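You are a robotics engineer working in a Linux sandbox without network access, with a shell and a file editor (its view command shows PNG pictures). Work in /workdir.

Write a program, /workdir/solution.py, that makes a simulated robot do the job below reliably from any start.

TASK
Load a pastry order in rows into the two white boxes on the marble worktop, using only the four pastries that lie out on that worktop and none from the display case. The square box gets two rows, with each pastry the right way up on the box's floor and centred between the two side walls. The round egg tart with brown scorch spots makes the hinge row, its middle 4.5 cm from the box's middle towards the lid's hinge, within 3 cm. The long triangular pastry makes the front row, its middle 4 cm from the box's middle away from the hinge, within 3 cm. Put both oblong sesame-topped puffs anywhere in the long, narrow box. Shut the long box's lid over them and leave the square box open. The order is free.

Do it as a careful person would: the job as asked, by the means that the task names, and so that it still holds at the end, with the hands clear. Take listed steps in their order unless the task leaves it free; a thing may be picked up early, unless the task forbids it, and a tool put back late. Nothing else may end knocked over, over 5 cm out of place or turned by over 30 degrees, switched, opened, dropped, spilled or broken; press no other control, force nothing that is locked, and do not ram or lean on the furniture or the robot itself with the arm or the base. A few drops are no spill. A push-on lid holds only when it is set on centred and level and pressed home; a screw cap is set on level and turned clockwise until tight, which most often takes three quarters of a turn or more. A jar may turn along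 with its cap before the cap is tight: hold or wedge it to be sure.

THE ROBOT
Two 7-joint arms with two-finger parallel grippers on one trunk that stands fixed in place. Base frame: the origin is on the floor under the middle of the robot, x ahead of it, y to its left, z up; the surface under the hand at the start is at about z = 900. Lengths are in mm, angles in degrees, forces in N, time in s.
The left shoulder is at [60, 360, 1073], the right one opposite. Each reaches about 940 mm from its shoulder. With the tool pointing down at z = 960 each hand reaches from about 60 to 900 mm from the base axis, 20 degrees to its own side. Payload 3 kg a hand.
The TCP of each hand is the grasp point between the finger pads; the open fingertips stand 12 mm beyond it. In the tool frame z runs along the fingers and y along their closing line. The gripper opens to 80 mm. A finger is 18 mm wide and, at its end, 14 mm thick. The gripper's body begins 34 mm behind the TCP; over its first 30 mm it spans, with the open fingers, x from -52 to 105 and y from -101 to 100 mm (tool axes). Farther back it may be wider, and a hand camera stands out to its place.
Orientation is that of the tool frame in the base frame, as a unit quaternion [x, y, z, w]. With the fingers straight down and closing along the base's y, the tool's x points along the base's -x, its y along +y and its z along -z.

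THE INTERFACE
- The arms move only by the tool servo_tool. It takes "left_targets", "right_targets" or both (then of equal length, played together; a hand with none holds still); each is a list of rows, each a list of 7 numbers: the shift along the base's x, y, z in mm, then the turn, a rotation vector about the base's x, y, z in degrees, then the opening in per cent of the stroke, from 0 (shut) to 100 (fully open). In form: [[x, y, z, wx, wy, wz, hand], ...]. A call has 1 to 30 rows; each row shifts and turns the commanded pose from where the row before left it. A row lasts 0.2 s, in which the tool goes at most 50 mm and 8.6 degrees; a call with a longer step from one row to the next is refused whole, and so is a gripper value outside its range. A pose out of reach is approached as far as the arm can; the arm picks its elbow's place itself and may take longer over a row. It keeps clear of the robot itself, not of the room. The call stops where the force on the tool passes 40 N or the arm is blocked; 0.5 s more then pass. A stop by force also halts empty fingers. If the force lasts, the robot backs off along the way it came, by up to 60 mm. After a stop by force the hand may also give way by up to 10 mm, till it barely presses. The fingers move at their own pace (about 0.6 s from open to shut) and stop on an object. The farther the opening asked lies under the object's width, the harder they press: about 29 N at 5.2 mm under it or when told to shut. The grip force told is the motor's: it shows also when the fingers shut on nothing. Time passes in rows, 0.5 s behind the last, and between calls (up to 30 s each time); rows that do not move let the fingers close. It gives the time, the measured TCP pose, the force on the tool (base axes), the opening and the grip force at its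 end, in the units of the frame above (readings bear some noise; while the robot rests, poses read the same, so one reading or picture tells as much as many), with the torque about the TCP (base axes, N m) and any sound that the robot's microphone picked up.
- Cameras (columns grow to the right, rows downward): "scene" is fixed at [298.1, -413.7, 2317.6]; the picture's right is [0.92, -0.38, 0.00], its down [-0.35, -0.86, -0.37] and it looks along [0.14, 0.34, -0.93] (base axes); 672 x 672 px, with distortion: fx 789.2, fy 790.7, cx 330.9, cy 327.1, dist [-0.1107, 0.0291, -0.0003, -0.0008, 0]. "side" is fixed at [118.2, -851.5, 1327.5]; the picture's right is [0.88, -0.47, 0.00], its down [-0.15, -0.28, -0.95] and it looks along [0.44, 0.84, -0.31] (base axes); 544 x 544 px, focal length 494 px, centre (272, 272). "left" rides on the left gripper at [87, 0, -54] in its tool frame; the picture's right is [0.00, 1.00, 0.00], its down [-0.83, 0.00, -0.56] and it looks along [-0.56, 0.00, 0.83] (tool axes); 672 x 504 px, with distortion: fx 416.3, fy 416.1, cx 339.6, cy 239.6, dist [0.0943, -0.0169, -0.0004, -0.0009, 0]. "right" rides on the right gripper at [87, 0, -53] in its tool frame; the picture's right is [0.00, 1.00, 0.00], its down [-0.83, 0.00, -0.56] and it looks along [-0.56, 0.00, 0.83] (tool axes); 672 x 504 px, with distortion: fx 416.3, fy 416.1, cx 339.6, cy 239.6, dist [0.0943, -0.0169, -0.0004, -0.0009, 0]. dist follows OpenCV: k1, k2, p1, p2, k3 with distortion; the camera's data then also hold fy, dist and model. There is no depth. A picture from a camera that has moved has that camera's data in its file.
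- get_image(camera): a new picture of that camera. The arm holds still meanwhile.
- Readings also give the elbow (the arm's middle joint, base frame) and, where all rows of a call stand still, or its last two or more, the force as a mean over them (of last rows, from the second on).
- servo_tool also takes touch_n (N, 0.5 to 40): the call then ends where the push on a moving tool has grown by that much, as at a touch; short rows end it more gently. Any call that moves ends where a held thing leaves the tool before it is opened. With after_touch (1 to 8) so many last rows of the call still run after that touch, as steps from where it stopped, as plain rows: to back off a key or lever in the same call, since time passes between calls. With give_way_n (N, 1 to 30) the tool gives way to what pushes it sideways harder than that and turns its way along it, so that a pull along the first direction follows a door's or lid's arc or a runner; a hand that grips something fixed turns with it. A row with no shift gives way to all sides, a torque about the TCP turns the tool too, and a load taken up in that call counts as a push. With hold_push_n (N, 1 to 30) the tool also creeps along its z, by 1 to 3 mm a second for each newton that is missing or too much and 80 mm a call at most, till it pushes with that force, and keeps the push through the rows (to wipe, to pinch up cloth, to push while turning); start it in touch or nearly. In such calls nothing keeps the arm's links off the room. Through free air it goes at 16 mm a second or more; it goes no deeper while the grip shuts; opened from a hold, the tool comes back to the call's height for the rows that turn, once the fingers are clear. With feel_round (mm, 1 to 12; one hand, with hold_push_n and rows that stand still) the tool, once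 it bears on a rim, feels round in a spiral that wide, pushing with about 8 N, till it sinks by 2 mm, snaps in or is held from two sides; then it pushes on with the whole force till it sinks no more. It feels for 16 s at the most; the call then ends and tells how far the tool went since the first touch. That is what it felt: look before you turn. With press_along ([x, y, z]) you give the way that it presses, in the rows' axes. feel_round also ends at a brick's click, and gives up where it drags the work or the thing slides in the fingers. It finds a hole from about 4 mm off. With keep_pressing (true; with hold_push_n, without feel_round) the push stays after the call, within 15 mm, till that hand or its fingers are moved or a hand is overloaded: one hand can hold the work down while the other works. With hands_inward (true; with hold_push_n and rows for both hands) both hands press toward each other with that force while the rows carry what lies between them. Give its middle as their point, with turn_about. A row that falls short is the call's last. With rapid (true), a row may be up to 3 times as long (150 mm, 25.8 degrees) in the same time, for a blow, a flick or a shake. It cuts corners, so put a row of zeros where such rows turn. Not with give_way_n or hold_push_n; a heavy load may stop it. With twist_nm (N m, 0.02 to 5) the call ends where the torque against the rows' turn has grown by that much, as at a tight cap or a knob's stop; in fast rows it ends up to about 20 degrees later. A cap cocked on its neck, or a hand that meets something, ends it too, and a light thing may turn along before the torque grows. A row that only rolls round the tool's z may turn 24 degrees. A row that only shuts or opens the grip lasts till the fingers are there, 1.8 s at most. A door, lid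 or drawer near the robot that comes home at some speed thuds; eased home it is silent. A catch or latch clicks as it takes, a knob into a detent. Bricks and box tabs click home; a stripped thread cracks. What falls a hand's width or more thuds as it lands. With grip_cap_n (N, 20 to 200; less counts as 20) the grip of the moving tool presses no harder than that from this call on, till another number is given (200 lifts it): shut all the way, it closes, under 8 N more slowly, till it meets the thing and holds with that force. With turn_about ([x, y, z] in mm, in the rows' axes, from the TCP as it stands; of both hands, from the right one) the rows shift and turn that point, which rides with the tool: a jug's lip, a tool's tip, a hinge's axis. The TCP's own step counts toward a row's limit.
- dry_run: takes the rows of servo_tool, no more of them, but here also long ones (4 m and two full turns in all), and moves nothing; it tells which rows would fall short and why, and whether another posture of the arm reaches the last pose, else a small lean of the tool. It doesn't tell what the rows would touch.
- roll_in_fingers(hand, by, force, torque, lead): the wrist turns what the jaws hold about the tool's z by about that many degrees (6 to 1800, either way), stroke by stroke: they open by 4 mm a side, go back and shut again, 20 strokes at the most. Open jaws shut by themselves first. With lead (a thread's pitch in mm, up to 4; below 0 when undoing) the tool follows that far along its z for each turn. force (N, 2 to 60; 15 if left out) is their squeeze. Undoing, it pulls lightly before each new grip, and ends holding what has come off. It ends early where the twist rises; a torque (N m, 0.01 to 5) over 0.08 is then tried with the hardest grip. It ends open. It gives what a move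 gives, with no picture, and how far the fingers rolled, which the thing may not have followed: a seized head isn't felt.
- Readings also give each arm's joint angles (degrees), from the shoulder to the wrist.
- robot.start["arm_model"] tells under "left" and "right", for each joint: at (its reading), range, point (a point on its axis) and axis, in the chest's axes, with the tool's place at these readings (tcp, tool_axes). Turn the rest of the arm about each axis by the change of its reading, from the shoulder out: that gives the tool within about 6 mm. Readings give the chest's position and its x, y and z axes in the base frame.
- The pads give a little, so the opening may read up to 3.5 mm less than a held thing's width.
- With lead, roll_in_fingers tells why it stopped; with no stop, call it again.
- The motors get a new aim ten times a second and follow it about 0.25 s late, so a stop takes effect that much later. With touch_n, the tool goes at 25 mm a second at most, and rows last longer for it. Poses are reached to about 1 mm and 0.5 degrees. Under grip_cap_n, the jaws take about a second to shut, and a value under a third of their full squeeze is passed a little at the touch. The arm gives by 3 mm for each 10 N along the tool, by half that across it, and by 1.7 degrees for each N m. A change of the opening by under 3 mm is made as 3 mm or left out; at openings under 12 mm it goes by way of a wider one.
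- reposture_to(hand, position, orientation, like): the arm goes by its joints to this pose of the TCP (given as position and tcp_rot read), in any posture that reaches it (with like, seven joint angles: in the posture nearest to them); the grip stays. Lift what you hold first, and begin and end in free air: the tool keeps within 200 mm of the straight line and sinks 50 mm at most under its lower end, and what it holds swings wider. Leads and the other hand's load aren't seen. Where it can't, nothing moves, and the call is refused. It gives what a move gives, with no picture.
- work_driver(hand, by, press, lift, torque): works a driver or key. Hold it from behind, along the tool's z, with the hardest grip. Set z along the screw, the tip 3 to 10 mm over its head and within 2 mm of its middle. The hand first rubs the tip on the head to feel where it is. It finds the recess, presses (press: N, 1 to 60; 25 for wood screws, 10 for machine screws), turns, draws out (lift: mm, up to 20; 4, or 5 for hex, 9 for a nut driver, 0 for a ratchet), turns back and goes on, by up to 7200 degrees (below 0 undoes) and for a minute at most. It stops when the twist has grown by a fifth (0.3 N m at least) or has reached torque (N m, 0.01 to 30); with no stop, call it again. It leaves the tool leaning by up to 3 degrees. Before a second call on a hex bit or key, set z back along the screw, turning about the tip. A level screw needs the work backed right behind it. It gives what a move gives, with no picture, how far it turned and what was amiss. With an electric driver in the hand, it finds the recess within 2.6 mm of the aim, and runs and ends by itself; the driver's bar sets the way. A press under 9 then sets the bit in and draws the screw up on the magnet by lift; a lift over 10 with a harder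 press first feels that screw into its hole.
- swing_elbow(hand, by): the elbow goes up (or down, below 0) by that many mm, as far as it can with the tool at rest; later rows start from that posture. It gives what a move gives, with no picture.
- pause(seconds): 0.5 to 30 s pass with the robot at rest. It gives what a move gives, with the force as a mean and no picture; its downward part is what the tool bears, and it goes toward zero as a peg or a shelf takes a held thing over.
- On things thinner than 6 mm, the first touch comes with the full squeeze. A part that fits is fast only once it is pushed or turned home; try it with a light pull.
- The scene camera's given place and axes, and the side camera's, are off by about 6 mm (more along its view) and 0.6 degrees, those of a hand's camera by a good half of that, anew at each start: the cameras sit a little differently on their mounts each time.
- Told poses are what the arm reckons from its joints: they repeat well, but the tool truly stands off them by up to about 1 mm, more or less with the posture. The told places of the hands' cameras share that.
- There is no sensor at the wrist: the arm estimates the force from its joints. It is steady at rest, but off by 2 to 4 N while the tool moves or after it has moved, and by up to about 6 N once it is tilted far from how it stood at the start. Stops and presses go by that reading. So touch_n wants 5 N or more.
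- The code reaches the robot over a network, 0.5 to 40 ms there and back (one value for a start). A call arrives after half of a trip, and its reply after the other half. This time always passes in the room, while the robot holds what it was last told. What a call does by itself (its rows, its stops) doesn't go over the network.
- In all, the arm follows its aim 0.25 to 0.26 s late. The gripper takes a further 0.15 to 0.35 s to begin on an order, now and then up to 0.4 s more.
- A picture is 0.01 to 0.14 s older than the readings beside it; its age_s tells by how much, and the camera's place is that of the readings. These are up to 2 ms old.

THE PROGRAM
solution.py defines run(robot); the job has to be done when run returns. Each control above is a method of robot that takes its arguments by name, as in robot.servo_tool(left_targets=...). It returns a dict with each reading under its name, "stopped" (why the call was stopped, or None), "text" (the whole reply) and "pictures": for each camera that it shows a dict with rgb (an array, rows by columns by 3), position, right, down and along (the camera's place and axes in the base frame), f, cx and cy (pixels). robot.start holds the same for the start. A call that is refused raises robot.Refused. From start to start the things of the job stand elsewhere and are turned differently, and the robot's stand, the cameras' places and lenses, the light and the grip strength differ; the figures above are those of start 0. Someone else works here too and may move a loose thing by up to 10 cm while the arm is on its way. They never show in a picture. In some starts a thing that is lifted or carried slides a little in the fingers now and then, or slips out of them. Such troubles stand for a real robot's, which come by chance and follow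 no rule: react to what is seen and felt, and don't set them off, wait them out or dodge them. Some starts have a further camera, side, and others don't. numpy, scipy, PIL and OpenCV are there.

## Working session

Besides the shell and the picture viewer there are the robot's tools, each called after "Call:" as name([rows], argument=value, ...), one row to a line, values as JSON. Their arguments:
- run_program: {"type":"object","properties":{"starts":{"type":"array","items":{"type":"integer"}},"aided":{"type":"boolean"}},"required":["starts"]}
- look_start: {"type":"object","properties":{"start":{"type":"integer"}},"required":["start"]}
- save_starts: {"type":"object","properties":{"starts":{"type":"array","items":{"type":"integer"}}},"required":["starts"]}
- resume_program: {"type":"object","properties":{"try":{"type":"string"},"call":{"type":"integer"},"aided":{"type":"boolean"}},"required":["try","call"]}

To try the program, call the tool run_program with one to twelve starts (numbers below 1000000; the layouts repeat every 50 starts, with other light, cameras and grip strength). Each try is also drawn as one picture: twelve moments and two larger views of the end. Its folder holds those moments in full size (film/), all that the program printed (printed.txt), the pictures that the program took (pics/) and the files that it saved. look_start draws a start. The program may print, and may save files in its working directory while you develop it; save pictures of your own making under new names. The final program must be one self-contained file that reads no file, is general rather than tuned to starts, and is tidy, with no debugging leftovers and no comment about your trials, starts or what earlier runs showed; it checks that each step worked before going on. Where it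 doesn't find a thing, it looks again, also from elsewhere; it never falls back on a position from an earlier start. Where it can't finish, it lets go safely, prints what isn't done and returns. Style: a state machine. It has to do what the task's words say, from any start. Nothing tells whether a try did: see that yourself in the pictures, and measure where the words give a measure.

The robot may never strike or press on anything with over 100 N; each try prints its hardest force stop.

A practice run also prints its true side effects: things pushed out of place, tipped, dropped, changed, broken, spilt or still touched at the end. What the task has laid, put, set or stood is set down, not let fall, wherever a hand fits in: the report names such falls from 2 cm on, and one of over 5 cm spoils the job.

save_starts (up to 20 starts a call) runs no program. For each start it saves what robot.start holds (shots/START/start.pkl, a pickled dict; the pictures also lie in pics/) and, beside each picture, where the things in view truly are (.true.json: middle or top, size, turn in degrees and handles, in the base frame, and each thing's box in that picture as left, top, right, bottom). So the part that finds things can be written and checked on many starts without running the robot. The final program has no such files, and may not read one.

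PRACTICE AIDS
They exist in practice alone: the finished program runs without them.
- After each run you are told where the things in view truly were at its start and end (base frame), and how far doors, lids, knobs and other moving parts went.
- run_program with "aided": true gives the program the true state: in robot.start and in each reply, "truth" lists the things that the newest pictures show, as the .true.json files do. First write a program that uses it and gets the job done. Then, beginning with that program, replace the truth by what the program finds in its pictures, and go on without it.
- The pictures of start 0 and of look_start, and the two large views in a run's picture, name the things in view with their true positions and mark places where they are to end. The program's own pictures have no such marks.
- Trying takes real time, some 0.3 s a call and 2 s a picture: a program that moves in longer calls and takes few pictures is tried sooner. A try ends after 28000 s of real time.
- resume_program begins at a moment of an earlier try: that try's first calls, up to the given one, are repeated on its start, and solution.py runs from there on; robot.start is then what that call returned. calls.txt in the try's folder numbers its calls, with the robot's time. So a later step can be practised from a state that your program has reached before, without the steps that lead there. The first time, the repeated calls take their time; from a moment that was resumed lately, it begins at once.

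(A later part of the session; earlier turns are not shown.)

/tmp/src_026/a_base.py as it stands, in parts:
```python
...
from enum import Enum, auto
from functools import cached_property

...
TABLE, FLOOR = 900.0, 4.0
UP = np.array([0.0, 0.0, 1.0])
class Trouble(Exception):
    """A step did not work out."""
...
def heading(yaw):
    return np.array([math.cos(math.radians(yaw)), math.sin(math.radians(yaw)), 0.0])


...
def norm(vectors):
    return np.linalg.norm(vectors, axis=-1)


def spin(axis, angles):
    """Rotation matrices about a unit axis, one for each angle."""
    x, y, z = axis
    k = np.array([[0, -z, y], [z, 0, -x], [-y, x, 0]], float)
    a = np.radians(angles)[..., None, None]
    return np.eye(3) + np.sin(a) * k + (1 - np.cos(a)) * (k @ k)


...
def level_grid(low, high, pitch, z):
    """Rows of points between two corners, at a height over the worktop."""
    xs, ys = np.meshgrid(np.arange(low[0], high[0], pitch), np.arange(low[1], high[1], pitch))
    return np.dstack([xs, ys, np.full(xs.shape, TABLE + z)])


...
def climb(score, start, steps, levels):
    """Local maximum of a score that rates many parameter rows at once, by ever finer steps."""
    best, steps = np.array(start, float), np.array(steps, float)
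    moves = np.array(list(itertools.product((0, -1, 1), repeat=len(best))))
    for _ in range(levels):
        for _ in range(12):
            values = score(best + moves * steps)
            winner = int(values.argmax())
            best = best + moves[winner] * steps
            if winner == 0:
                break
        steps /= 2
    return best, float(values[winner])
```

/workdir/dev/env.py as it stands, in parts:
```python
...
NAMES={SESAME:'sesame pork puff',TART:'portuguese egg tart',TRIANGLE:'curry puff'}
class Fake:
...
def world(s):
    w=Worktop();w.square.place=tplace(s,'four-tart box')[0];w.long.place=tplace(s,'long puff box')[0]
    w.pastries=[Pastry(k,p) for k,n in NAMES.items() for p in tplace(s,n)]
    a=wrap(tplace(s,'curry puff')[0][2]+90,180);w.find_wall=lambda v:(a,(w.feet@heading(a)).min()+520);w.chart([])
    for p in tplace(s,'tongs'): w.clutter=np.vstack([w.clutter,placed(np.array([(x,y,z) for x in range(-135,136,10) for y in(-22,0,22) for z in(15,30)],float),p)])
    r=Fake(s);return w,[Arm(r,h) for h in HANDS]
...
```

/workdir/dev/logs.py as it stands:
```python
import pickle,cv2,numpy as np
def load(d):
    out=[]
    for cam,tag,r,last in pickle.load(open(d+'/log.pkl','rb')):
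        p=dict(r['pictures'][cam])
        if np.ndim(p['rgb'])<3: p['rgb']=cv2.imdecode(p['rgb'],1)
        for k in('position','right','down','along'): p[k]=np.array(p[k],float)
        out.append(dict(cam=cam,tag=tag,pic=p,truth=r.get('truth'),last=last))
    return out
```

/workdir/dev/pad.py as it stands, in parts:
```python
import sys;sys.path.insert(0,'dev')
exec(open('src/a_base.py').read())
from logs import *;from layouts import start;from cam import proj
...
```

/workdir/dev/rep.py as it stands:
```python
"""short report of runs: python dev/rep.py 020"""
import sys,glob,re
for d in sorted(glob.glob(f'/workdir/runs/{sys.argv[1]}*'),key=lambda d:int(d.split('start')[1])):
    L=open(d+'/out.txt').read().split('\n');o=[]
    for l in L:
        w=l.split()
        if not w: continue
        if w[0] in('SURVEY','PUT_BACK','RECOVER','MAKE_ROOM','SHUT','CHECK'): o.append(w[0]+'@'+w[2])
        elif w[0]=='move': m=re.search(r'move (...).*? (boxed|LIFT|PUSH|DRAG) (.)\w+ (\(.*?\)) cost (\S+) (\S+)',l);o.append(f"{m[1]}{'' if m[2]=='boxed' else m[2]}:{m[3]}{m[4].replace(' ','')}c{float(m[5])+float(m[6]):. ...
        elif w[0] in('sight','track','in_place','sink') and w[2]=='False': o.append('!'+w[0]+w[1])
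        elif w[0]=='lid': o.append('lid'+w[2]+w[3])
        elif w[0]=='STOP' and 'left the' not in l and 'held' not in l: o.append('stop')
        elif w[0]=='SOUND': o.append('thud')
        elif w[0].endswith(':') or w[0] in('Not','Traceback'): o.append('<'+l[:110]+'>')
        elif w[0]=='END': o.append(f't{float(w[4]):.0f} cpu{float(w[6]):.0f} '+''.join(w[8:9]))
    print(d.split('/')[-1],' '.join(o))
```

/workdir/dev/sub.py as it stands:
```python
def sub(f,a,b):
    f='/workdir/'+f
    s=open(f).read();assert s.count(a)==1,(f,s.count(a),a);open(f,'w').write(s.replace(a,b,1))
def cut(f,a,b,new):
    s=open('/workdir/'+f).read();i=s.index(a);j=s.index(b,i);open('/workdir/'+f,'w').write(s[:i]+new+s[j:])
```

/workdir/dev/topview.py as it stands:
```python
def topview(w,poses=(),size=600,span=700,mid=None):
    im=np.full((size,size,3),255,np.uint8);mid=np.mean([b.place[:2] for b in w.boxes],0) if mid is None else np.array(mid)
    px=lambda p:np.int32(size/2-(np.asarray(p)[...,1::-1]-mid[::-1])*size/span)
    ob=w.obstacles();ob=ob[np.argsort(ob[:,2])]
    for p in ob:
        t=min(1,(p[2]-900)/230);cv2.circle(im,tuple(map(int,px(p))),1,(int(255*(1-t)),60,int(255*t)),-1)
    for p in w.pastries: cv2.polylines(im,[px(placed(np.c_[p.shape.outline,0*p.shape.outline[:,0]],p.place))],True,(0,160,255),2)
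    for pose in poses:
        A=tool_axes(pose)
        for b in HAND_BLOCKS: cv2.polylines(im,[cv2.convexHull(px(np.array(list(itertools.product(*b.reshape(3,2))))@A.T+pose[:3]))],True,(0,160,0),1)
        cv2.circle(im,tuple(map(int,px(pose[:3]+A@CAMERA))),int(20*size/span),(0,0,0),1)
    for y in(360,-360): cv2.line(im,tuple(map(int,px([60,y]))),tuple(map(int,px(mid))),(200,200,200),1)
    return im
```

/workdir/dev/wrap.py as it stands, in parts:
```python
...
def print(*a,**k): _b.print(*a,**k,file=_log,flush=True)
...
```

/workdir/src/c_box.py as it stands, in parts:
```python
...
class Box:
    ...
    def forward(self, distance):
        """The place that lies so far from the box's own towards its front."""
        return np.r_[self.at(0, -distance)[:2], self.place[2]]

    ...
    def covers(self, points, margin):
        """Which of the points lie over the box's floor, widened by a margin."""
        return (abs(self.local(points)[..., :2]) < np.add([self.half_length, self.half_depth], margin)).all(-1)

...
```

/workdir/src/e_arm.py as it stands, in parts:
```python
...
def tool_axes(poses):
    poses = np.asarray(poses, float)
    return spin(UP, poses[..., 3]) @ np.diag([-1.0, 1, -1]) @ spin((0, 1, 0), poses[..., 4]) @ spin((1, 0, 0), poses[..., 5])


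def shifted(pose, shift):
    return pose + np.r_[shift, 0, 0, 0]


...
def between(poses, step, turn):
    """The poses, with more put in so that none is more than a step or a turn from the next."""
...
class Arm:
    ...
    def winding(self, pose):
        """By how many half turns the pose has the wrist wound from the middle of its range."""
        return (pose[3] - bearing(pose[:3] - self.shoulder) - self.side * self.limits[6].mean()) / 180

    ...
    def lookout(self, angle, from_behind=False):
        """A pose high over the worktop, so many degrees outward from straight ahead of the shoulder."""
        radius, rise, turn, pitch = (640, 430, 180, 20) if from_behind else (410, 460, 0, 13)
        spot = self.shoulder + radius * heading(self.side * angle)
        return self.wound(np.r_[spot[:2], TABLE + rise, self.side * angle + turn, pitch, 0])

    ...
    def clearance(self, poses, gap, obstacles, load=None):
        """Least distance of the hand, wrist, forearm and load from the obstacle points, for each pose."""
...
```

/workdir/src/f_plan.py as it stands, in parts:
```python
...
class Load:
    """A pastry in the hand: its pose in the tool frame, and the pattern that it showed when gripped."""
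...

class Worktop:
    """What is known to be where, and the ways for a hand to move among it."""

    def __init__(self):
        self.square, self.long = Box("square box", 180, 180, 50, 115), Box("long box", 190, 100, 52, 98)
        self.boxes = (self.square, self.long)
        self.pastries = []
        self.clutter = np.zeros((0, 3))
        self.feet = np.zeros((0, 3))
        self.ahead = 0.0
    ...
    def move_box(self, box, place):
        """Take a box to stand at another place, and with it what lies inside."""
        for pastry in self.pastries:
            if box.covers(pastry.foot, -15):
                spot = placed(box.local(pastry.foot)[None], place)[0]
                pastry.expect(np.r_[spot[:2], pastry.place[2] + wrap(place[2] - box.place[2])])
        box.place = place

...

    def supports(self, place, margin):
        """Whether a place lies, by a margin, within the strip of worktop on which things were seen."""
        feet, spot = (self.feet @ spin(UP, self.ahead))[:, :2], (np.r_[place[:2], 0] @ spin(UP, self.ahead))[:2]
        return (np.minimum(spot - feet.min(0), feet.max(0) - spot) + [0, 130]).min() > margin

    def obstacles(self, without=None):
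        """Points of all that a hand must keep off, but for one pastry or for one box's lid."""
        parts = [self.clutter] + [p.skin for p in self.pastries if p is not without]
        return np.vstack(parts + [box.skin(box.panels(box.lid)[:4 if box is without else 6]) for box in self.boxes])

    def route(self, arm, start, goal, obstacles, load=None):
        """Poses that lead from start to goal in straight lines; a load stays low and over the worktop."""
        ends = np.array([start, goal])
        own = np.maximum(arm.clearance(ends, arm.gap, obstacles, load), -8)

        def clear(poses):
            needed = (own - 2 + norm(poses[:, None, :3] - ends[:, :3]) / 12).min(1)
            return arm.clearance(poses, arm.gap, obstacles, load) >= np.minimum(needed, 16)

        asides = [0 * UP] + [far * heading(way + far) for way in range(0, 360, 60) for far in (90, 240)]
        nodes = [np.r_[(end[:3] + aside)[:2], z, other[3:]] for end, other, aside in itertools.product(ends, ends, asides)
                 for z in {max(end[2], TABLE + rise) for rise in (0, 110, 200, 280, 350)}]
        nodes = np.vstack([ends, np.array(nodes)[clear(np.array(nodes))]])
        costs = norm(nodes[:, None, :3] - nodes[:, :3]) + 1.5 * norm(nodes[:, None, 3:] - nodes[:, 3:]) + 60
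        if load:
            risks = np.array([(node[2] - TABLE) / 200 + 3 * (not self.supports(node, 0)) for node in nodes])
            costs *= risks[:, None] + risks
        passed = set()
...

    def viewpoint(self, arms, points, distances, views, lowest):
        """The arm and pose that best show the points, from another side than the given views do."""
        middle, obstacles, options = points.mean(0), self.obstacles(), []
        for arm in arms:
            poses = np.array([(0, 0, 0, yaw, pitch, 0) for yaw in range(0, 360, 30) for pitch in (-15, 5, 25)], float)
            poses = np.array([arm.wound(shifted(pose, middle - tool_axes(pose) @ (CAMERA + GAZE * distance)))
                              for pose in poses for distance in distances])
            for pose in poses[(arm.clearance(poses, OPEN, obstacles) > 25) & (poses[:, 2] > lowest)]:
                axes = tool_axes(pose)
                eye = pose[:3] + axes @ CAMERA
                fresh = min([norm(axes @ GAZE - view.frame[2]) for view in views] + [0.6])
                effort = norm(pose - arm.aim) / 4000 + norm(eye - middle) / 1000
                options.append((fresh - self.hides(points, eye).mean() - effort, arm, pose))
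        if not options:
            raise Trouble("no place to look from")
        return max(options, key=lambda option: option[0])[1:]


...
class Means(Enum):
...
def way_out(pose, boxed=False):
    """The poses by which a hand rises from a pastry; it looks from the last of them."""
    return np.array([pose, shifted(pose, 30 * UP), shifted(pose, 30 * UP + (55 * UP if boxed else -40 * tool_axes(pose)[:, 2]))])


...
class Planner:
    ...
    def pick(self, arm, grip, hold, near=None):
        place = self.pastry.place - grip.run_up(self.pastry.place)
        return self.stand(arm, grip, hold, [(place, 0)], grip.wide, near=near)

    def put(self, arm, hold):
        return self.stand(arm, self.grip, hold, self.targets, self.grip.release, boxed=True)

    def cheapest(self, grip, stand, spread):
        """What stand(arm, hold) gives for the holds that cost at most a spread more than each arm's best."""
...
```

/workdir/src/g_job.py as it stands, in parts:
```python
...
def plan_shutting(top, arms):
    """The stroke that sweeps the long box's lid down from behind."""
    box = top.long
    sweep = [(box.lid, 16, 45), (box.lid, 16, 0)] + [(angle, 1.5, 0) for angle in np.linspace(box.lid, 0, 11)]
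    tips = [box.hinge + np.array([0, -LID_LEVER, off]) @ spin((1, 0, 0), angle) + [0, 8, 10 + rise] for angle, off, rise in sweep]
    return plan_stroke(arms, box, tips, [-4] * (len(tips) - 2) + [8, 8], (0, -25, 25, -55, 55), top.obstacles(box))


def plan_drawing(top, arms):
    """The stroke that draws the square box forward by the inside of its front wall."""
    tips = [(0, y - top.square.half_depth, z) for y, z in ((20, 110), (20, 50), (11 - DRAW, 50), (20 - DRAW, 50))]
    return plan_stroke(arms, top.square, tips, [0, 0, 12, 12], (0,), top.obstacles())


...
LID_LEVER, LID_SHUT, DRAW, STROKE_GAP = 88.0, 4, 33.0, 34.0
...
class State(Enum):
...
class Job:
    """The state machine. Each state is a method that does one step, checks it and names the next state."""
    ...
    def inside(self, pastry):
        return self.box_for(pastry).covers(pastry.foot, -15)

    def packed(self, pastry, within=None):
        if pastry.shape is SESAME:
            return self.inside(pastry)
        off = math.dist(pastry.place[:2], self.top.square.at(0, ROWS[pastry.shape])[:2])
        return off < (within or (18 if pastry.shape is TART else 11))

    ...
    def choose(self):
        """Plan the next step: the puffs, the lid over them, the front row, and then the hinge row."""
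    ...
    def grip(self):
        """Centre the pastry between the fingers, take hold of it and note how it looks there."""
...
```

```bash
cd /workdir && export OMP_NUM_THREADS=1 OPENBLAS_NUM_THREADS=1; python - <<'P'
import sys;sys.path.insert(0,'dev')
from sub import *
f='src/f_plan.py'
cut(f,"        asides = [0 * UP] +","    def viewpoint",'''        asides = [(0, 0)] + [(far, way) for far, first in ((90, 0), (160, 45), (240, 0)) for way in range(first, 360, 90)]
        regular = np.array([np.r_[(end[:3] + far * heading(end[3] + way))[:2], z, other[3:]]
                            for end, other, (far, way) in itertools.product(ends, ends, asides)
                            for z in {max(end[2], TABLE + rise) for rise in (0, 115, 200, 280, 350)}])
        scattered = regular + np.random.default_rng(0).uniform(-1, 1, regular.shape) * [60, 60, 0, 40, 20, 0]
        for nodes in (regular, np.vstack([regular, scattered])):
            nodes = np.vstack([ends, nodes[clear(nodes)]])
            costs = norm(nodes[:, None, :3] - nodes[:, :3]) + 1.5 * norm(nodes[:, None, 3:] - nodes[:, 3:]) + 60
            if load:
                risks = np.array([(node[2] - TABLE) / 200 + 3 * (not self.supports(node, 0)) for node in nodes])
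                costs *= risks[:, None] + risks
            if path := cheapest_path(costs, lambda a, b: clear(between(nodes[[a, b]], 18, 8)[1:]).all()):
                return nodes[path]
        raise Trouble(f"no free way for the {arm.hand} hand")

''')
sub('src/a_base.py','''    return best, float(values[winner])

''','''    return best, float(values[winner])


def cheapest_path(costs, passable):
    """The nodes of the cheapest path from node 0 to node 1, or None. Legs are tested only as they are needed."""
    passable = cache(passable)
    for _ in range(1200):
        after = dijkstra(costs, indices=1, return_predecessors=True)[1]
        if after[0] < 0:
            break
        path = [0]
        while path[-1] != 1:
            path.append(after[path[-1]])
        blocked = next((leg for leg in sorted(zip(path, path[1:]), key=min) if not passable(*leg)), None)
        if not blocked:
            return path
        costs[blocked] = costs[blocked[::-1]] = np.inf
    return None

''')
sub('src/a_base.py',"import cached_property","import cache, cached_property")
P
cat > dev/plans.py <<'E'
exec(open('dev/env.py').read())
def desc(w,t):
    ob=w.obstacles(t.pastry);r=[t.pick.arm.clearance(q.pose[None],g,ob)[0] for q,g in((t.pick,t.grip.wide),(t.put,t.grip.release))]
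    k='' if t.boxed else ' '+t.grip.means.name
    if k: k+=str(round(norm((t.put.place-t.pastry.place)[:2])))
    return f"{t.pastry.shape.name[:3]}{k} {t.pick.arm.hand[0]}{t.pick.hold[0]}{'/%d'%t.pick.hold[1] if t.pick.hold[1] else ''} c{t.cost:.0f}"+(f"({r[0]:.0f},{r[1]:.0f})" if t.cost>14 else '')
def simulate(s,w):
    o=[];t0=time.time();job=Job(Fake(s));job.top=w
    for a in job.arms: a.aim=a.lookout(45)
    def go(arm,goal,gap,tag,load=None,without=None,park=True):
        for a in job.arms:
            if park and a is not arm and norm(a.aim-a.lookout(45))>20: go(a,a.lookout(45),a.gap,'park',park=False)
        arm.gap=gap;t=time.time()
        try:
            R=w.route(arm,arm.aim,goal,w.obstacles(without),load)
            if load and (R[:,2].max()>1030 or len(R)>4 or not all(w.supports(p,-20) for p in R[1:-1])): o.append(f'[{tag} n{len(R)} z{R[:,2].max():.0f} sup{all(w.supports(p,-20) for p in R[1:-1]):d}]')
        except Trouble: o.append(f'NOWAY {tag}')
        if time.time()-t>8: o.append(f'slow {tag} {time.time()-t:.0f}')
        arm.aim=goal
    def look(points,d):
        arm,pose=w.viewpoint(job.arms,points,d,[],TABLE);go(arm,pose,arm.gap,'look')
    try:
      for _ in range(14):
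        st=job.choose();job.visits[st]+=1
        if st is State.SHUT:
            arm,P=plan_shutting(w,job.arms);go(arm,P[0],80,'shut');w.long.lid=0;arm.aim=shifted(P[-1],50*UP)
        elif st is State.MAKE_ROOM:
            o.append('ROOM');arm,P=plan_drawing(w,job.arms);go(arm,P[0],80,'room');w.move_box(w.square,w.square.forward(DRAW));arm.aim=shifted(P[-1],50*UP)
        elif st is State.APPROACH:
            m=job.move;arm=m.pick.arm;n=m.pastry.shape.name[:3]
            if m.cost>14 or not m.boxed and not job.inside(m.pastry): o.append(desc(w,m))
            go(arm,way_out(m.pick.pose)[2],80,'to '+n)
            if m.grip.means is Means.LIFT:
                L=Load.__new__(Load);L.shape=m.pastry.shape;A=tool_axes(m.pick.pose);L.origin=(m.pastry.foot-m.pick.pose[:3])@A;L.axes=A.T@spin(UP,m.pastry.place[2])
                go(arm,way_out(m.put.pose,m.boxed)[2],m.grip.holding,'carry '+n,L,m.pastry)
            m.pastry.place=m.put.place;arm.aim=way_out(m.put.pose,job.inside(m.pastry))[2];arm.gap=m.grip.release;look(m.pastry.skin,(200,260))
        else: break
    except Trouble as e: o.append(f'TROUBLE {e}')
    return ' | '.join(o)+f" {[p.shape.name for p in w.pastries if not job.packed(p)] or ''} {round(time.time()-t0)}"
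if __name__=='__main__':
  for s in map(int,sys.argv[1:]): print(s,simulate(s,world(s)[0]),flush=True)
E
dev/mk ''; (timeout 560 python dev/plans.py 2 4 8 9 10 15 18 25 > /tmp/p1.txt & timeout 560 python dev/plans.py 35 32 36 34 37 39 21 29 1 > /tmp/p2.txt; wait; cat /tmp/p1.txt /tmp/p2.txt)
```

```text
undefined {'default_rng', 'uniform', 'trouble'} unused set() long []
built
2 [carry ses n5 z1100 sup1] | ROOM | [carry ses n5 z1100 sup1] | slow carry ses 13  57
4 ses LIFT70 r0 c11 | tri DRAG280 r-33 c22(20,26)  47
8 tri DRAG100 l-13 c14(22,30)  37
9 ses r-13/5 c15(8,5) | [carry ses n5 z1009 sup1] | tri DRAG100 l0 c12 | [carry tri n5 z1006 sup1]  42
10 [carry ses n5 z1015 sup1] | [carry ses n4 z1015 sup0] | tri DRAG100 l-25 c16(9,16) | [carry tri n5 z1180 sup1] | slow carry tri 16 | [carry egg n5 z1180 sup1] | slow carry egg 13  88
15 [carry ses n5 z1100 sup0] | ses l-25 c14(8,5) | [carry ses n5 z1100 sup1] | ROOM | egg LIFT130 l42 c14 | slow to egg 11  97
18 [carry ses n5 z1100 sup1] | slow carry ses 9 | NOWAY carry tri | slow carry tri 41 | [carry egg n5 z1180 sup1] | slow carry egg 13  90
25 [carry ses n5 z1100 sup0] | ses PUSH45 l-25 c14(13,20)  58
35 [carry ses n5 z1180 sup1] | slow carry ses 8 | ses r-18/5 c15(19,6) | NOWAY carry ses | slow carry ses 12 | tri l0/5 c16(11,2)  55
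32 [carry ses n5 z1100 sup1] | egg DRAG170 l-33 c16(10,22)  54
36 [carry ses n4 z1100 sup1] | ses LIFT70 r0 c15(26,18) | [carry ses n6 z1100 sup1] | tri DRAG70 l0 c14  62
34 tri l0/5 c16(11,2)  41
37 tri PUSH21 l-13 c16(4,4)  25
39 ses r-13/-5 c16(18,2)  23
21 ses r-13 c14(3,6) | [carry ses n5 z1015 sup1] | slow to tri 10  39
29 [carry ses n5 z1015 sup1] | tri DRAG100 l0 c11  39
1 [carry ses n5 z1015 sup1] | [carry ses n5 z1100 sup0] | tri LIFT70 l-25 c12 | [carry tri n4 z1100 sup1] | slow carry tri 8  61
```

```bash
cd /workdir && export OMP_NUM_THREADS=1 OPENBLAS_NUM_THREADS=1; cat > dev/mkroutes.py <<'E'
"""collect route problems of layouts into /tmp/routes_N.pkl"""
__name__='x';exec(open('dev/plans.py').read())
for s in map(int,sys.argv[1:]):
    Q=[]
    def rec(self,arm,start,goal,ob,load=None):
        Q.append(dict(s=s,hand=arm.hand,gap=arm.gap,start=start,goal=goal,ob=ob,load=load and (load.shape.name,load.origin,load.axes),boxes=[(b.place,b.lid) for b in self.boxes],pl=[p.place for p in self.pastries]));return np.array([start,goal])
    Worktop.route=rec;r=simulate(s,world(s)[0]);print(s,r,flush=True);pickle.dump(Q,open(f'/workdir/data/routes_{s}.pkl','wb'))
E
cat > dev/rq.py <<'E'
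exec(open('dev/env.py').read());exec(open('dev/topview.py').read())
def problems(s):
    w,arms=world(s)
    for q in pickle.load(open(f'/workdir/data/routes_{s}.pkl','rb')):
        for b,(p,l) in zip(w.boxes,q['boxes']): b.place,b.lid=p,l
        for p,pl in zip(w.pastries,q['pl']): p.place=pl
        arm=arms[q['hand']=='right'];arm.gap=q['gap'];L=None
        if q['load']:
            L=Load.__new__(Load);L.shape=[k for k in NAMES if k.name==q['load'][0]][0];L.origin,L.axes=q['load'][1:]
        yield w,arm,q['start'],q['goal'],q['ob'],L
E
(python dev/mkroutes.py 18 10 2 15 > /tmp/p1.txt & python dev/mkroutes.py 35 1 36 25 > /tmp/p2.txt; wait)
(nohup python dev/mkroutes.py 0 3 4 5 6 7 8 9 11 12 13 14 16 17 19 20 21 22 23 24 26 27 28 29 30 31 32 33 34 37 38 39 > /tmp/p3.txt 2>&1 &)
python - <<'P'
exec(open('dev/rq.py').read())
ims=[]
for s,k in((18,2),(35,1),(10,2)):
    i=0
    for w,arm,a,b,ob,L in problems(s):
        if L:
            if i==k:
                print(s,arm.hand,a.round(),b.round(),[round(arm.winding(p),2) for p in(a,b)],arm.clearance(np.array([a,b]),arm.gap,ob,L),arm.clearance(np.array([shifted(b,z*UP) for z in range(0,200,20)]),arm.gap,ob,L).round())
                ims.append(topview(w,[a,b],440,800,(a+b)[:2]/2));W=between([a,b],2,2);t=time.time();arm.clearance(W,arm.gap,ob,L);t1=time.time();arm.clearance(W[:5],arm.gap,ob,L);print(len(ob),len(W),t1-t,time.time()-t1)
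            i+=1
cv2.imwrite('/tmp/m.png',np.hstack(ims))
P
```

```text
18 left [123. 764. 984. 129.   8.   0.] [ 367.  512. 1009.   38.    8.    0.] [np.float64(0.52), np.float64(0.31)] [30. 30.] [30. 30. 30. 30. 30. 30. 30. 30. 30. 30.]
3032 177 0.09910106658935547 0.005806684494018555
35 right [ 494. -132.  988.  161.  -18.    5.] [ 694.  -94. 1018.  221.  -18.    5.] [np.float64(0.49), np.float64(0.85)] [30.   12.66] [ 13.  12.  -1.   6. -99. -99. -99. -99. -99. -99.]
3089 105 0.05976581573486328 0.005449771881103516
10 left [387. 565. 984. -84.   0.   0.] [ 508.  309. 1006.   -2.    0.    0.] [np.float64(-0.39), np.float64(0.28)] [22.37 30.  ] [30. 30. 30. 30. 30. 30. 30. 30. 30. 30.]
3032 143 0.07805800437927246 0.005402088165283203
```

View /tmp/m.png

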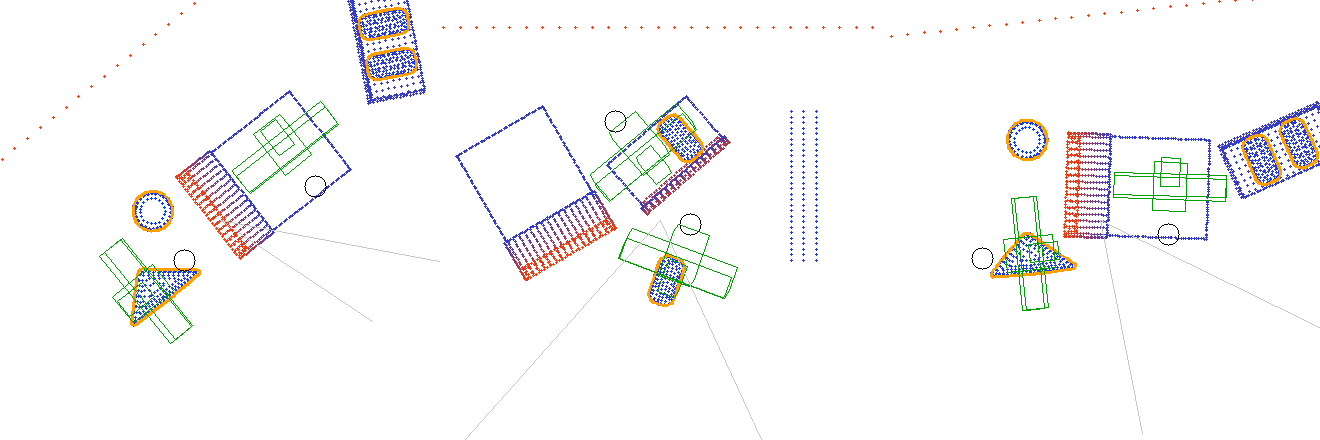

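```bash
cd /workdir && export OMP_NUM_THREADS=1 OPENBLAS_NUM_THREADS=1; python - <<'P'
import sys;sys.path.insert(0,'dev')
from sub import *
f='src/f_plan.py'
cut(f,"        asides = [(0, 0)] +","    def viewpoint",'''        def cheapest(poses, reach, toll):
            poses = np.vstack([ends, poses])
            tree = KDTree(poses * [1, 1, 1, 1.5, 1.5, 1.5])
            legs = tree.sparse_distance_matrix(tree, reach, output_type="coo_matrix")
            risks = self.risk(poses[:, :3]) if load else np.ones(len(poses))
            legs.data = (legs.data + toll) * (risks[legs.row] + risks[legs.col])
            return poses[cheapest_path(legs.tocsr(), lambda a, b: clear(between(poses[[a, b]], 18, 8)[1:]).all())]

        path = cheapest(np.zeros((0, 6)), np.inf, 1)
        for pitch, spread in ((90, 0), (55, 0), (55, 40))[bool(load):]:
            if len(path) == 0:
                poses = lattice(start, goal, pitch, spread)
                path = cheapest(poses[clear(poses)], 2 * pitch + 5, 5)
        if len(path) == 0:
            raise Trouble(f"no free way for the {arm.hand} hand")
        return cheapest(path[1:-1], np.inf, 60)

    def risk(self, points):
        """How bad it would be to lose a pastry at each of the points."""
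        return (points[:, 2] - TABLE) / 200 + 3 * ~self.supports(points, 0) + sum(0.3 * box.covers(points, 30) for box in self.boxes)

''')
sub(f,'''class Worktop:
''','''def lattice(start, goal, pitch, spread):
    """Poses all round two given ones, turned like them or in between; with a spread, also beyond them and upright."""
    turns = list(between([start, goal], np.inf, pitch / 1.5)[:, 3:])
    if spread:
        turns += [turn * [1, 0, 0] for turn in turns] + [end[3:] + [side * spread, 0, 0] for end in (start, goal) for side in (-1, 1)]
    spots = [level_grid(np.minimum(start, goal) - 220, np.maximum(start, goal) + 250, pitch, z) for z in (105, 190, 270, 355)]
    exits = [shifted(end, far * way) for end in (start, goal) for far in (30, 70, 120, 180)
             for way in (UP, *(heading(end[3] + turn) for turn in range(0, 360, 45)))]
    return np.array(exits + [(*spot, *turn) for spot in np.reshape(spots, (-1, 3)) for turn in turns])


class Worktop:
''')
cut(f,"    def supports(self","    def obstacles",'''    def supports(self, places, margin):
        """Whether places lie, by a margin, within the strip of worktop on which things were seen."""
        feet, spots = (points[..., :2] @ spin(UP, self.ahead)[:2, :2] for points in (self.feet, places))
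        return (np.minimum(spots - feet.min(0), feet.max(0) - spots) + [0, 130]).min(-1) > margin

''')
f='src/a_base.py'
sub(f,"node 1, or None. Legs","node 1, if any. Legs")
sub(f,"""        after = dijkstra(costs, indices=1, return_predecessors=True)[1]
        if after[0] < 0:""","""        totals, after = dijkstra(costs, indices=1, return_predecessors=True)
        if totals[0] == np.inf:""")
sub(f,"""np.inf
    return None
""","""np.inf
    return []
""")
P
cat > dev/t_route.py <<'E'
exec(open('dev/rq.py').read())
for s in map(int,sys.argv[1:]):
    o=[];t0=time.time()
    for w,arm,a,b,ob,L in problems(s):
        t=time.time()
        try:
            R=w.route(arm,a,b,ob,L);D=between(list(R),10,900)
            if L: o.append(f"{L.shape.name[:3]} n{len(R)} z{R[:,2].max():.0f}"+(f" out{(~w.supports(D,0)).sum()}/{(~w.supports(D,-30)).sum()}" if not w.supports(D,0).all() else ''))
            elif len(R)>5: o.append(f'n{len(R)}')
        except Trouble: o.append('NOWAY'+str(bool(L)))
        if time.time()-t>10: o.append(f'slow{time.time()-t:.0f}')
    print(s,' | '.join(o),round(time.time()-t0),flush=True)
E
python dev/t_route.py 18 10 2 15 35 1 36 25
```

```text
18 ses n4 z1012 | ses n7 z1090 | tri n5 z1170 | n6 | egg n6 z1170 7
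10 ses n6 z1015 | ses n3 z1015 | tri n5 z1090 | egg n6 z1090 5
2 ses n4 z1170 | tri n2 z1009 | egg n2 z1013 | ses n7 z1170 3
15 ses n7 z1015 | ses n6 z1018 | tri n3 z1005 | egg n2 z981 | egg n5 z1010 6
35 ses n4 z1170 | ses n6 z1170 | tri n2 z1009 | egg n2 z1013 2
1 ses n6 z1015 | ses n6 z1015 | tri n2 z980 | tri n5 z1006 | egg n3 z1013 4
36 ses n5 z1090 | ses n2 z990 | ses n6 z1090 | tri n4 z1009 | egg n2 z1013 5
25 ses n6 z1015 | ses n5 z1015 | tri n2 z1003 | egg n2 z1010 2
```

```bash
cd /workdir && sed -i 's/for z in (105, 190, 270, 355)/for z in (105, 200, 270, 355)/' src/f_plan.py
cat > solution.py <<'E'
def run(robot):
    def show(r): print(r['time_s'],r['left_position'],r['left_ft_force'],r['left_ft_torque'],r['left_joint angles'],r['stopped'] if 'stopped' in r else '')
    show(robot.start)
    show(robot.servo_tool(left_targets=[[-26/19,126/19,0,0,0,0,20]]*19,touch_n=14))
    show(robot.servo_tool(left_targets=[[0,0,0,0,0,0,20]]))
    show(robot.pause(seconds=1))
    for c in('left','scene'): robot.get_image(camera=c)
E
```

```text
(no output)
```

Call:
resume_program(try="029_start4", call=378, aided=true)

```text
start 4: the program ran to its end; ended at 517 s after 5 calls; force stops 0; side effects: curry puff is still touched; picture: runs/030_start4/film.png
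truly, at the start (base frame, mm): portuguese egg tart middle [537.0, 525.0, 915.0], turned -122.0 degrees; four-tart box top [624.0, 257.0, 901.0], turned 87.0 degrees; curry puff middle [476.0, 307.0, 918.0], turned -93.0 degrees; sesame pork puff middle [595.0, 102.0, 919.0], turned 91.0 degrees; long puff box top [624.0, -159.0, 901.0], turned 179.0 degrees; sesame pork puff middle [438.0, 10.0, 919.0], turned 112.0 degrees; long puff box lid middle [623.0, -216.0, 1008.0], turned to 98.0 degrees (shut 0.0, open 115.0); four-tart box lid middle [493.0, 264.0, 1038.0], turned to 115.0 degrees (shut 0.0, open 115.0); long puff box middle [624.0, -159.0, 926.0], turned 179.0 degrees; four-tart box middle [624.0, 257.0, 925.0], turned 87.0 degrees; tongs middle [588.0, -324.0, 915.0], turned -3.0 degrees
truly, at the end (base frame, mm): portuguese egg tart middle [537.0, 525.0, 915.0], turned -122.0 degrees; four-tart box top [624.0, 257.0, 901.0], turned 87.0 degrees; curry puff middle [456.0, 420.0, 916.0], turned -93.0 degrees; sesame pork puff middle [662.0, -161.0, 923.0], turned 90.0 degrees; long puff box top [624.0, -159.0, 901.0], turned 178.0 degrees; sesame pork puff middle [587.0, -159.0, 923.0], turned 86.0 degrees; long puff box lid middle [624.0, -154.0, 952.0], turned to -0.0 degrees (shut 0.0, open 115.0); four-tart box lid middle [493.0, 264.0, 1038.0], turned to 115.0 degrees (shut 0.0, open 115.0); four-tart box middle [624.0, 257.0, 925.0], turned 87.0 degrees; tea bag sachet middle [740.0, 612.0, 910.0], turned -94.0 degrees; deep steel pan middle [647.0, 278.0, 713.0], turned -93.0 degrees; tea bag sachet middle [744.0, 692.0, 910.0], turned -94.0 degrees; tea bag sachet middle [815.0, 608.0, 910.0], turned -92.0 degrees; wooden tea box middle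 [782.0, 690.0, 930.0], turned -93.0 degrees
truly, parts that move: long puff box lid turns from 0 (shut) to 115 (open) degrees: 98 at the start, -0 to 98 on the way, -0 at the end; four-tart box lid turns from 0 (shut) to 115 (open) degrees: 115 at the start, 115 to 115 on the way, 115 at the end
509.3 [466.0, 308.1, 945.0] [0.7, 1.9, 6.8] [-0.08, 0.03, -0.06] [27.6, -15.1, -13.4, 161.8, 77.8, 7.1, -95.3] None
515.0 [439.2, 432.8, 943.6] [3.4, -0.8, 4.1] [0.03, 0.23, -0.3] [10.6, -21.4, -23.1, 166.1, 57.2, 17.8, -98.8] None
515.7 [439.2, 432.7, 943.4] [2.6, 0.1, 3.6] [0.05, 0.25, -0.27] [10.6, -21.3, -23.1, 166.1, 57.2, 17.8, -98.8] None
517.2 [439.2, 432.7, 943.4] [2.1, 0.5, 3.4] [0.04, 0.26, -0.27] [10.6, -21.3, -23.1, 166.1, 57.2, 17.8, -98.8] None
```

```bash
cd /workdir && dev/mk ''; cat /tmp/p3.txt | awk 'NF>2'
```

```text
undefined {'col', 'tocsr', 'trouble'} unused set() long []
built
0 ses DRAG100 r0 c15(14,26)  33
4 ses LIFT70 r0 c11 | tri DRAG280 r-33 c22(20,26)  42
8 tri DRAG100 l-13 c14(22,30)  24
9 ses r-13/5 c15(8,5) | tri DRAG100 l0 c12  30
16 ses LIFT45 l8 c12  56
19 ses DRAG100 l0 c14(11,30)  34
21 ses r-13 c14(3,6)  23
27 ses r-13/-5 c14(8,4)  18
29 tri DRAG100 l0 c11  30
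31 tri l0/5 c16(11,2)  40
32 egg DRAG170 l-33 c16(10,22)  40
34 tri l0/5 c16(11,2)  40
37 tri PUSH21 l-13 c16(4,4)  20
38 ses DRAG45 r0 c15(23,27)  41
```

Call:
run_program(starts=[2,35,25,18], aided=true)

```text
start 2: the program ran to its end; ended at 841 s after 657 calls; force stops 0; side effects: none; picture: runs/031_start2/film.png
truly, at the start (base frame, mm): portuguese egg tart middle [644.0, 502.0, 915.0], turned 82.0 degrees; four-tart box top [664.0, 340.0, 901.0], turned -176.0 degrees; curry puff middle [479.0, 437.0, 918.0], turned -88.0 degrees; sesame pork puff middle [489.0, 169.0, 919.0], turned 143.0 degrees; long puff box top [707.0, 51.0, 901.0], turned 120.0 degrees; sesame pork puff middle [554.0, -131.0, 919.0], turned -52.0 degrees; long puff box lid middle [657.0, 22.0, 1008.0], turned to 98.0 degrees (shut 0.0, open 115.0); four-tart box lid middle [674.0, 209.0, 1038.0], turned to 115.0 degrees (shut 0.0, open 115.0); four-tart box middle [664.0, 340.0, 925.0], turned -176.0 degrees; long puff box middle [707.0, 51.0, 926.0], turned 120.0 degrees
truly, at the end (base frame, mm): portuguese egg tart middle [666.0, 329.0, 919.0], turned 56.0 degrees; four-tart box top [661.0, 374.0, 901.0], turned -176.0 degrees; curry puff middle [658.0, 415.0, 922.0], turned 5.0 degrees; sesame pork puff middle [688.0, 82.0, 923.0], turned 31.0 degrees; long puff box top [707.0, 52.0, 901.0], turned 121.0 degrees; sesame pork puff middle [724.0, 19.0, 923.0], turned -150.0 degrees; long puff box lid middle [644.0, 15.0, 1004.0], turned to 115.0 degrees (shut 0.0, open 115.0)
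truly, parts that move: long puff box lid turns from 0 (shut) to 115 (open) degrees: 98 at the start, 98 to 115 on the way, 115 at the end; four-tart box lid turns from 0 (shut) to 115 (open) degrees: 115 at the start, 115 to 115 on the way, 115 at the end

start 35: the program ran to its end; ended at 608 s after 467 calls; force stops 0; side effects: none; picture: runs/031_start35/film.png
truly, at the start (base frame, mm): portuguese egg tart middle [608.0, 396.0, 915.0], turned -112.0 degrees; four-tart box top [677.0, 133.0, 901.0], turned 120.0 degrees; curry puff middle [507.0, 472.0, 918.0], turned -90.0 degrees; sesame pork puff middle [483.0, -125.0, 919.0], turned -19.0 degrees; long puff box top [718.0, -122.0, 901.0], turned 131.0 degrees; sesame pork puff middle [488.0, -228.0, 919.0], turned 142.0 degrees; long puff box lid middle [674.0, -159.0, 1008.0], turned to 98.0 degrees (shut 0.0, open 115.0); four-tart box lid middle [564.0, 67.0, 1038.0], turned to 115.0 degrees (shut 0.0, open 115.0); four-tart box middle [677.0, 133.0, 925.0], turned 120.0 degrees; tongs middle [655.0, -375.0, 915.0], turned 0.0 degrees; long puff box middle [718.0, -122.0, 926.0], turned 131.0 degrees
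truly, at the end (base frame, mm): portuguese egg tart middle [608.0, 396.0, 915.0], turned -112.0 degrees; four-tart box top [678.0, 134.0, 901.0], turned 120.0 degrees; curry puff middle [695.0, 144.0, 922.0], turned -60.0 degrees; sesame pork puff middle [693.0, -95.0, 923.0], turned 36.0 degrees; sesame pork puff middle [744.0, -150.0, 923.0], turned -142.0 degrees; long puff box lid middle [722.0, -118.0, 952.0], turned to -0.0 degrees (shut 0.0, open 115.0)
truly, parts that move: long puff box lid turns from 0 (shut) to 115 (open) degrees: 98 at the start, -0 to 98 on the way, -0 at the end; four-tart box lid turns from 0 (shut) to 115 (open) degrees: 115 at the start, 115 to 115 on the way, 115 at the end

start 25: the program ran to its end; ended at 690 s after 510 calls; force stops 0; side effects: none; picture: runs/031_start25/film.png
truly, at the start (base frame, mm): portuguese egg tart middle [545.0, 481.0, 915.0], turned 177.0 degrees; four-tart box top [590.0, 211.0, 901.0], turned -84.0 degrees; curry puff middle [409.0, 291.0, 918.0], turned -84.0 degrees; sesame pork puff middle [435.0, -60.0, 919.0], turned -119.0 degrees; sesame pork puff middle [541.0, -129.0, 919.0], turned 70.0 degrees; long puff box lid middle [634.0, -63.0, 1008.0], turned to 98.0 degrees (shut 0.0, open 115.0); four-tart box lid middle [720.0, 225.0, 1038.0], turned to 115.0 degrees (shut 0.0, open 115.0); four-tart box middle [590.0, 211.0, 925.0], turned -84.0 degrees; long puff box middle [690.0, -75.0, 926.0], turned 78.0 degrees
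truly, at the end (base frame, mm): portuguese egg tart middle [635.0, 216.0, 919.0], turned -155.0 degrees; four-tart box top [590.0, 211.0, 901.0], turned -84.0 degrees; curry puff middle [550.0, 206.0, 922.0], turned 97.0 degrees; sesame pork puff middle [696.0, -35.0, 923.0], turned -12.0 degrees; sesame pork puff middle [684.0, -111.0, 923.0], turned 167.0 degrees; long puff box lid middle [695.0, -76.0, 952.0], turned to -0.0 degrees (shut 0.0, open 115.0)
truly, parts that move: long puff box lid turns from 0 (shut) to 115 (open) degrees: 98 at the start, -0 to 98 on the way, -0 at the end; four-tart box lid turns from 0 (shut) to 115 (open) degrees: 115 at the start, 115 to 115 on the way, 115 at the end

start 18: the program ran to its end; ended at 710 s after 522 calls; force stops 0; side effects: none; picture: runs/031_start18/film.png
truly, at the start (base frame, mm): portuguese egg tart middle [261.0, 760.0, 915.0], turned -178.0 degrees; four-tart box top [352.0, 527.0, 901.0], turned 38.0 degrees; curry puff middle [128.0, 757.0, 918.0], turned -51.0 degrees; sesame pork puff middle [348.0, 307.0, 919.0], turned 76.0 degrees; long puff box top [565.0, 333.0, 901.0], turned -169.0 degrees; sesame pork puff middle [601.0, 145.0, 919.0], turned 119.0 degrees; long puff box lid middle [575.0, 277.0, 1008.0], turned to 98.0 degrees (shut 0.0, open 115.0); four-tart box lid middle [272.0, 631.0, 1038.0], turned to 115.0 degrees (shut 0.0, open 115.0); four-tart box middle [352.0, 527.0, 925.0], turned 38.0 degrees; long puff box middle [565.0, 333.0, 926.0], turned -169.0 degrees; tongs middle [715.0, 91.0, 915.0], turned 39.0 degrees
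truly, at the end (base frame, mm): portuguese egg tart middle [350.0, 532.0, 919.0], turned 16.0 degrees; four-tart box top [373.0, 500.0, 901.0], turned 38.0 degrees; curry puff middle [399.0, 468.0, 922.0], turned -142.0 degrees; sesame pork puff middle [603.0, 341.0, 923.0], turned -78.0 degrees; sesame pork puff middle [528.0, 324.0, 923.0], turned 98.0 degrees; long puff box lid middle [563.0, 339.0, 952.0], turned to -0.0 degrees (shut 0.0, open 115.0); four-tart box lid middle [293.0, 603.0, 1038.0], turned to 115.0 degrees (shut 0.0, open 115.0)
truly, parts that move: long puff box lid turns from 0 (shut) to 115 (open) degrees: 98 at the start, -0 to 98 on the way, -0 at the end; four-tart box lid turns from 0 (shut) to 115 (open) degrees: 115 at the start, 115 to 115 on the way, 115 at the end
```

```bash
cd /workdir && python dev/rep.py 031
```

```text
031_start2 SURVEY@0 ses:l(-13,0)c8 tri:l(-5,0)c8 triPUSH:l(-9,0)c6 egg:l(-13,0)c5 MAKE_ROOM@311 ses:l(-13,0)c8 !track#387 PUT_BACK@387 stop ses:l(-18,0)c8 SHUT@501 stop lidNone[113.8] SHUT@554 stop lidNone[114.3] SHUT@595 stop lidNone[115.0] CHECK@636 <Not done: the long box's lid is not shut.> t841 cpu104 688
031_start18 SURVEY@0 ses:l(-18,-5)c12 ses:l(-13,0)c13 SHUT@231 thud lid1[-0.0] tri:l(-9,0)c8 triPUSH:l(0,0)c1 egg:l(-25,0)c12 MAKE_ROOM@375 eggDRAG:l(-33,0)c9 egg:l(25,0)c11 CHECK@507 t710 cpu125 1306
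031_start25 SURVEY@0 ses:r(-13,0)c8 sesPUSH:l(-25,0)c5 stop sesPUSH:l(-18,0)c4 ses:r(-13,0)c8 SHUT@302 thud lid1[-0.0] tri:l(0,5)c9 triPUSH:l(0,0)c0 egg:l(-5,0)c2 CHECK@494 t690 cpu126 696
031_start35 SURVEY@0 ses:r(-13,0)c9 ses:r(-18,5)c15 SHUT@233 lid1[-0.0] tri:l(0,5)c16 triPUSH:l(25,0)c12 triPUSH:l(25,0)c13 triPUSH:l(25,0)c16 triPUSH:l(25,0)c18 triPUSH:l(33,0)c26 triPUSH:l(25,0)c19 triPUSH:l(33,0)c28 triPUSH:l(25,0)c21 CHECK@450 <Not done: 1 egg tart not in its place.> t608 cpu88 682
```

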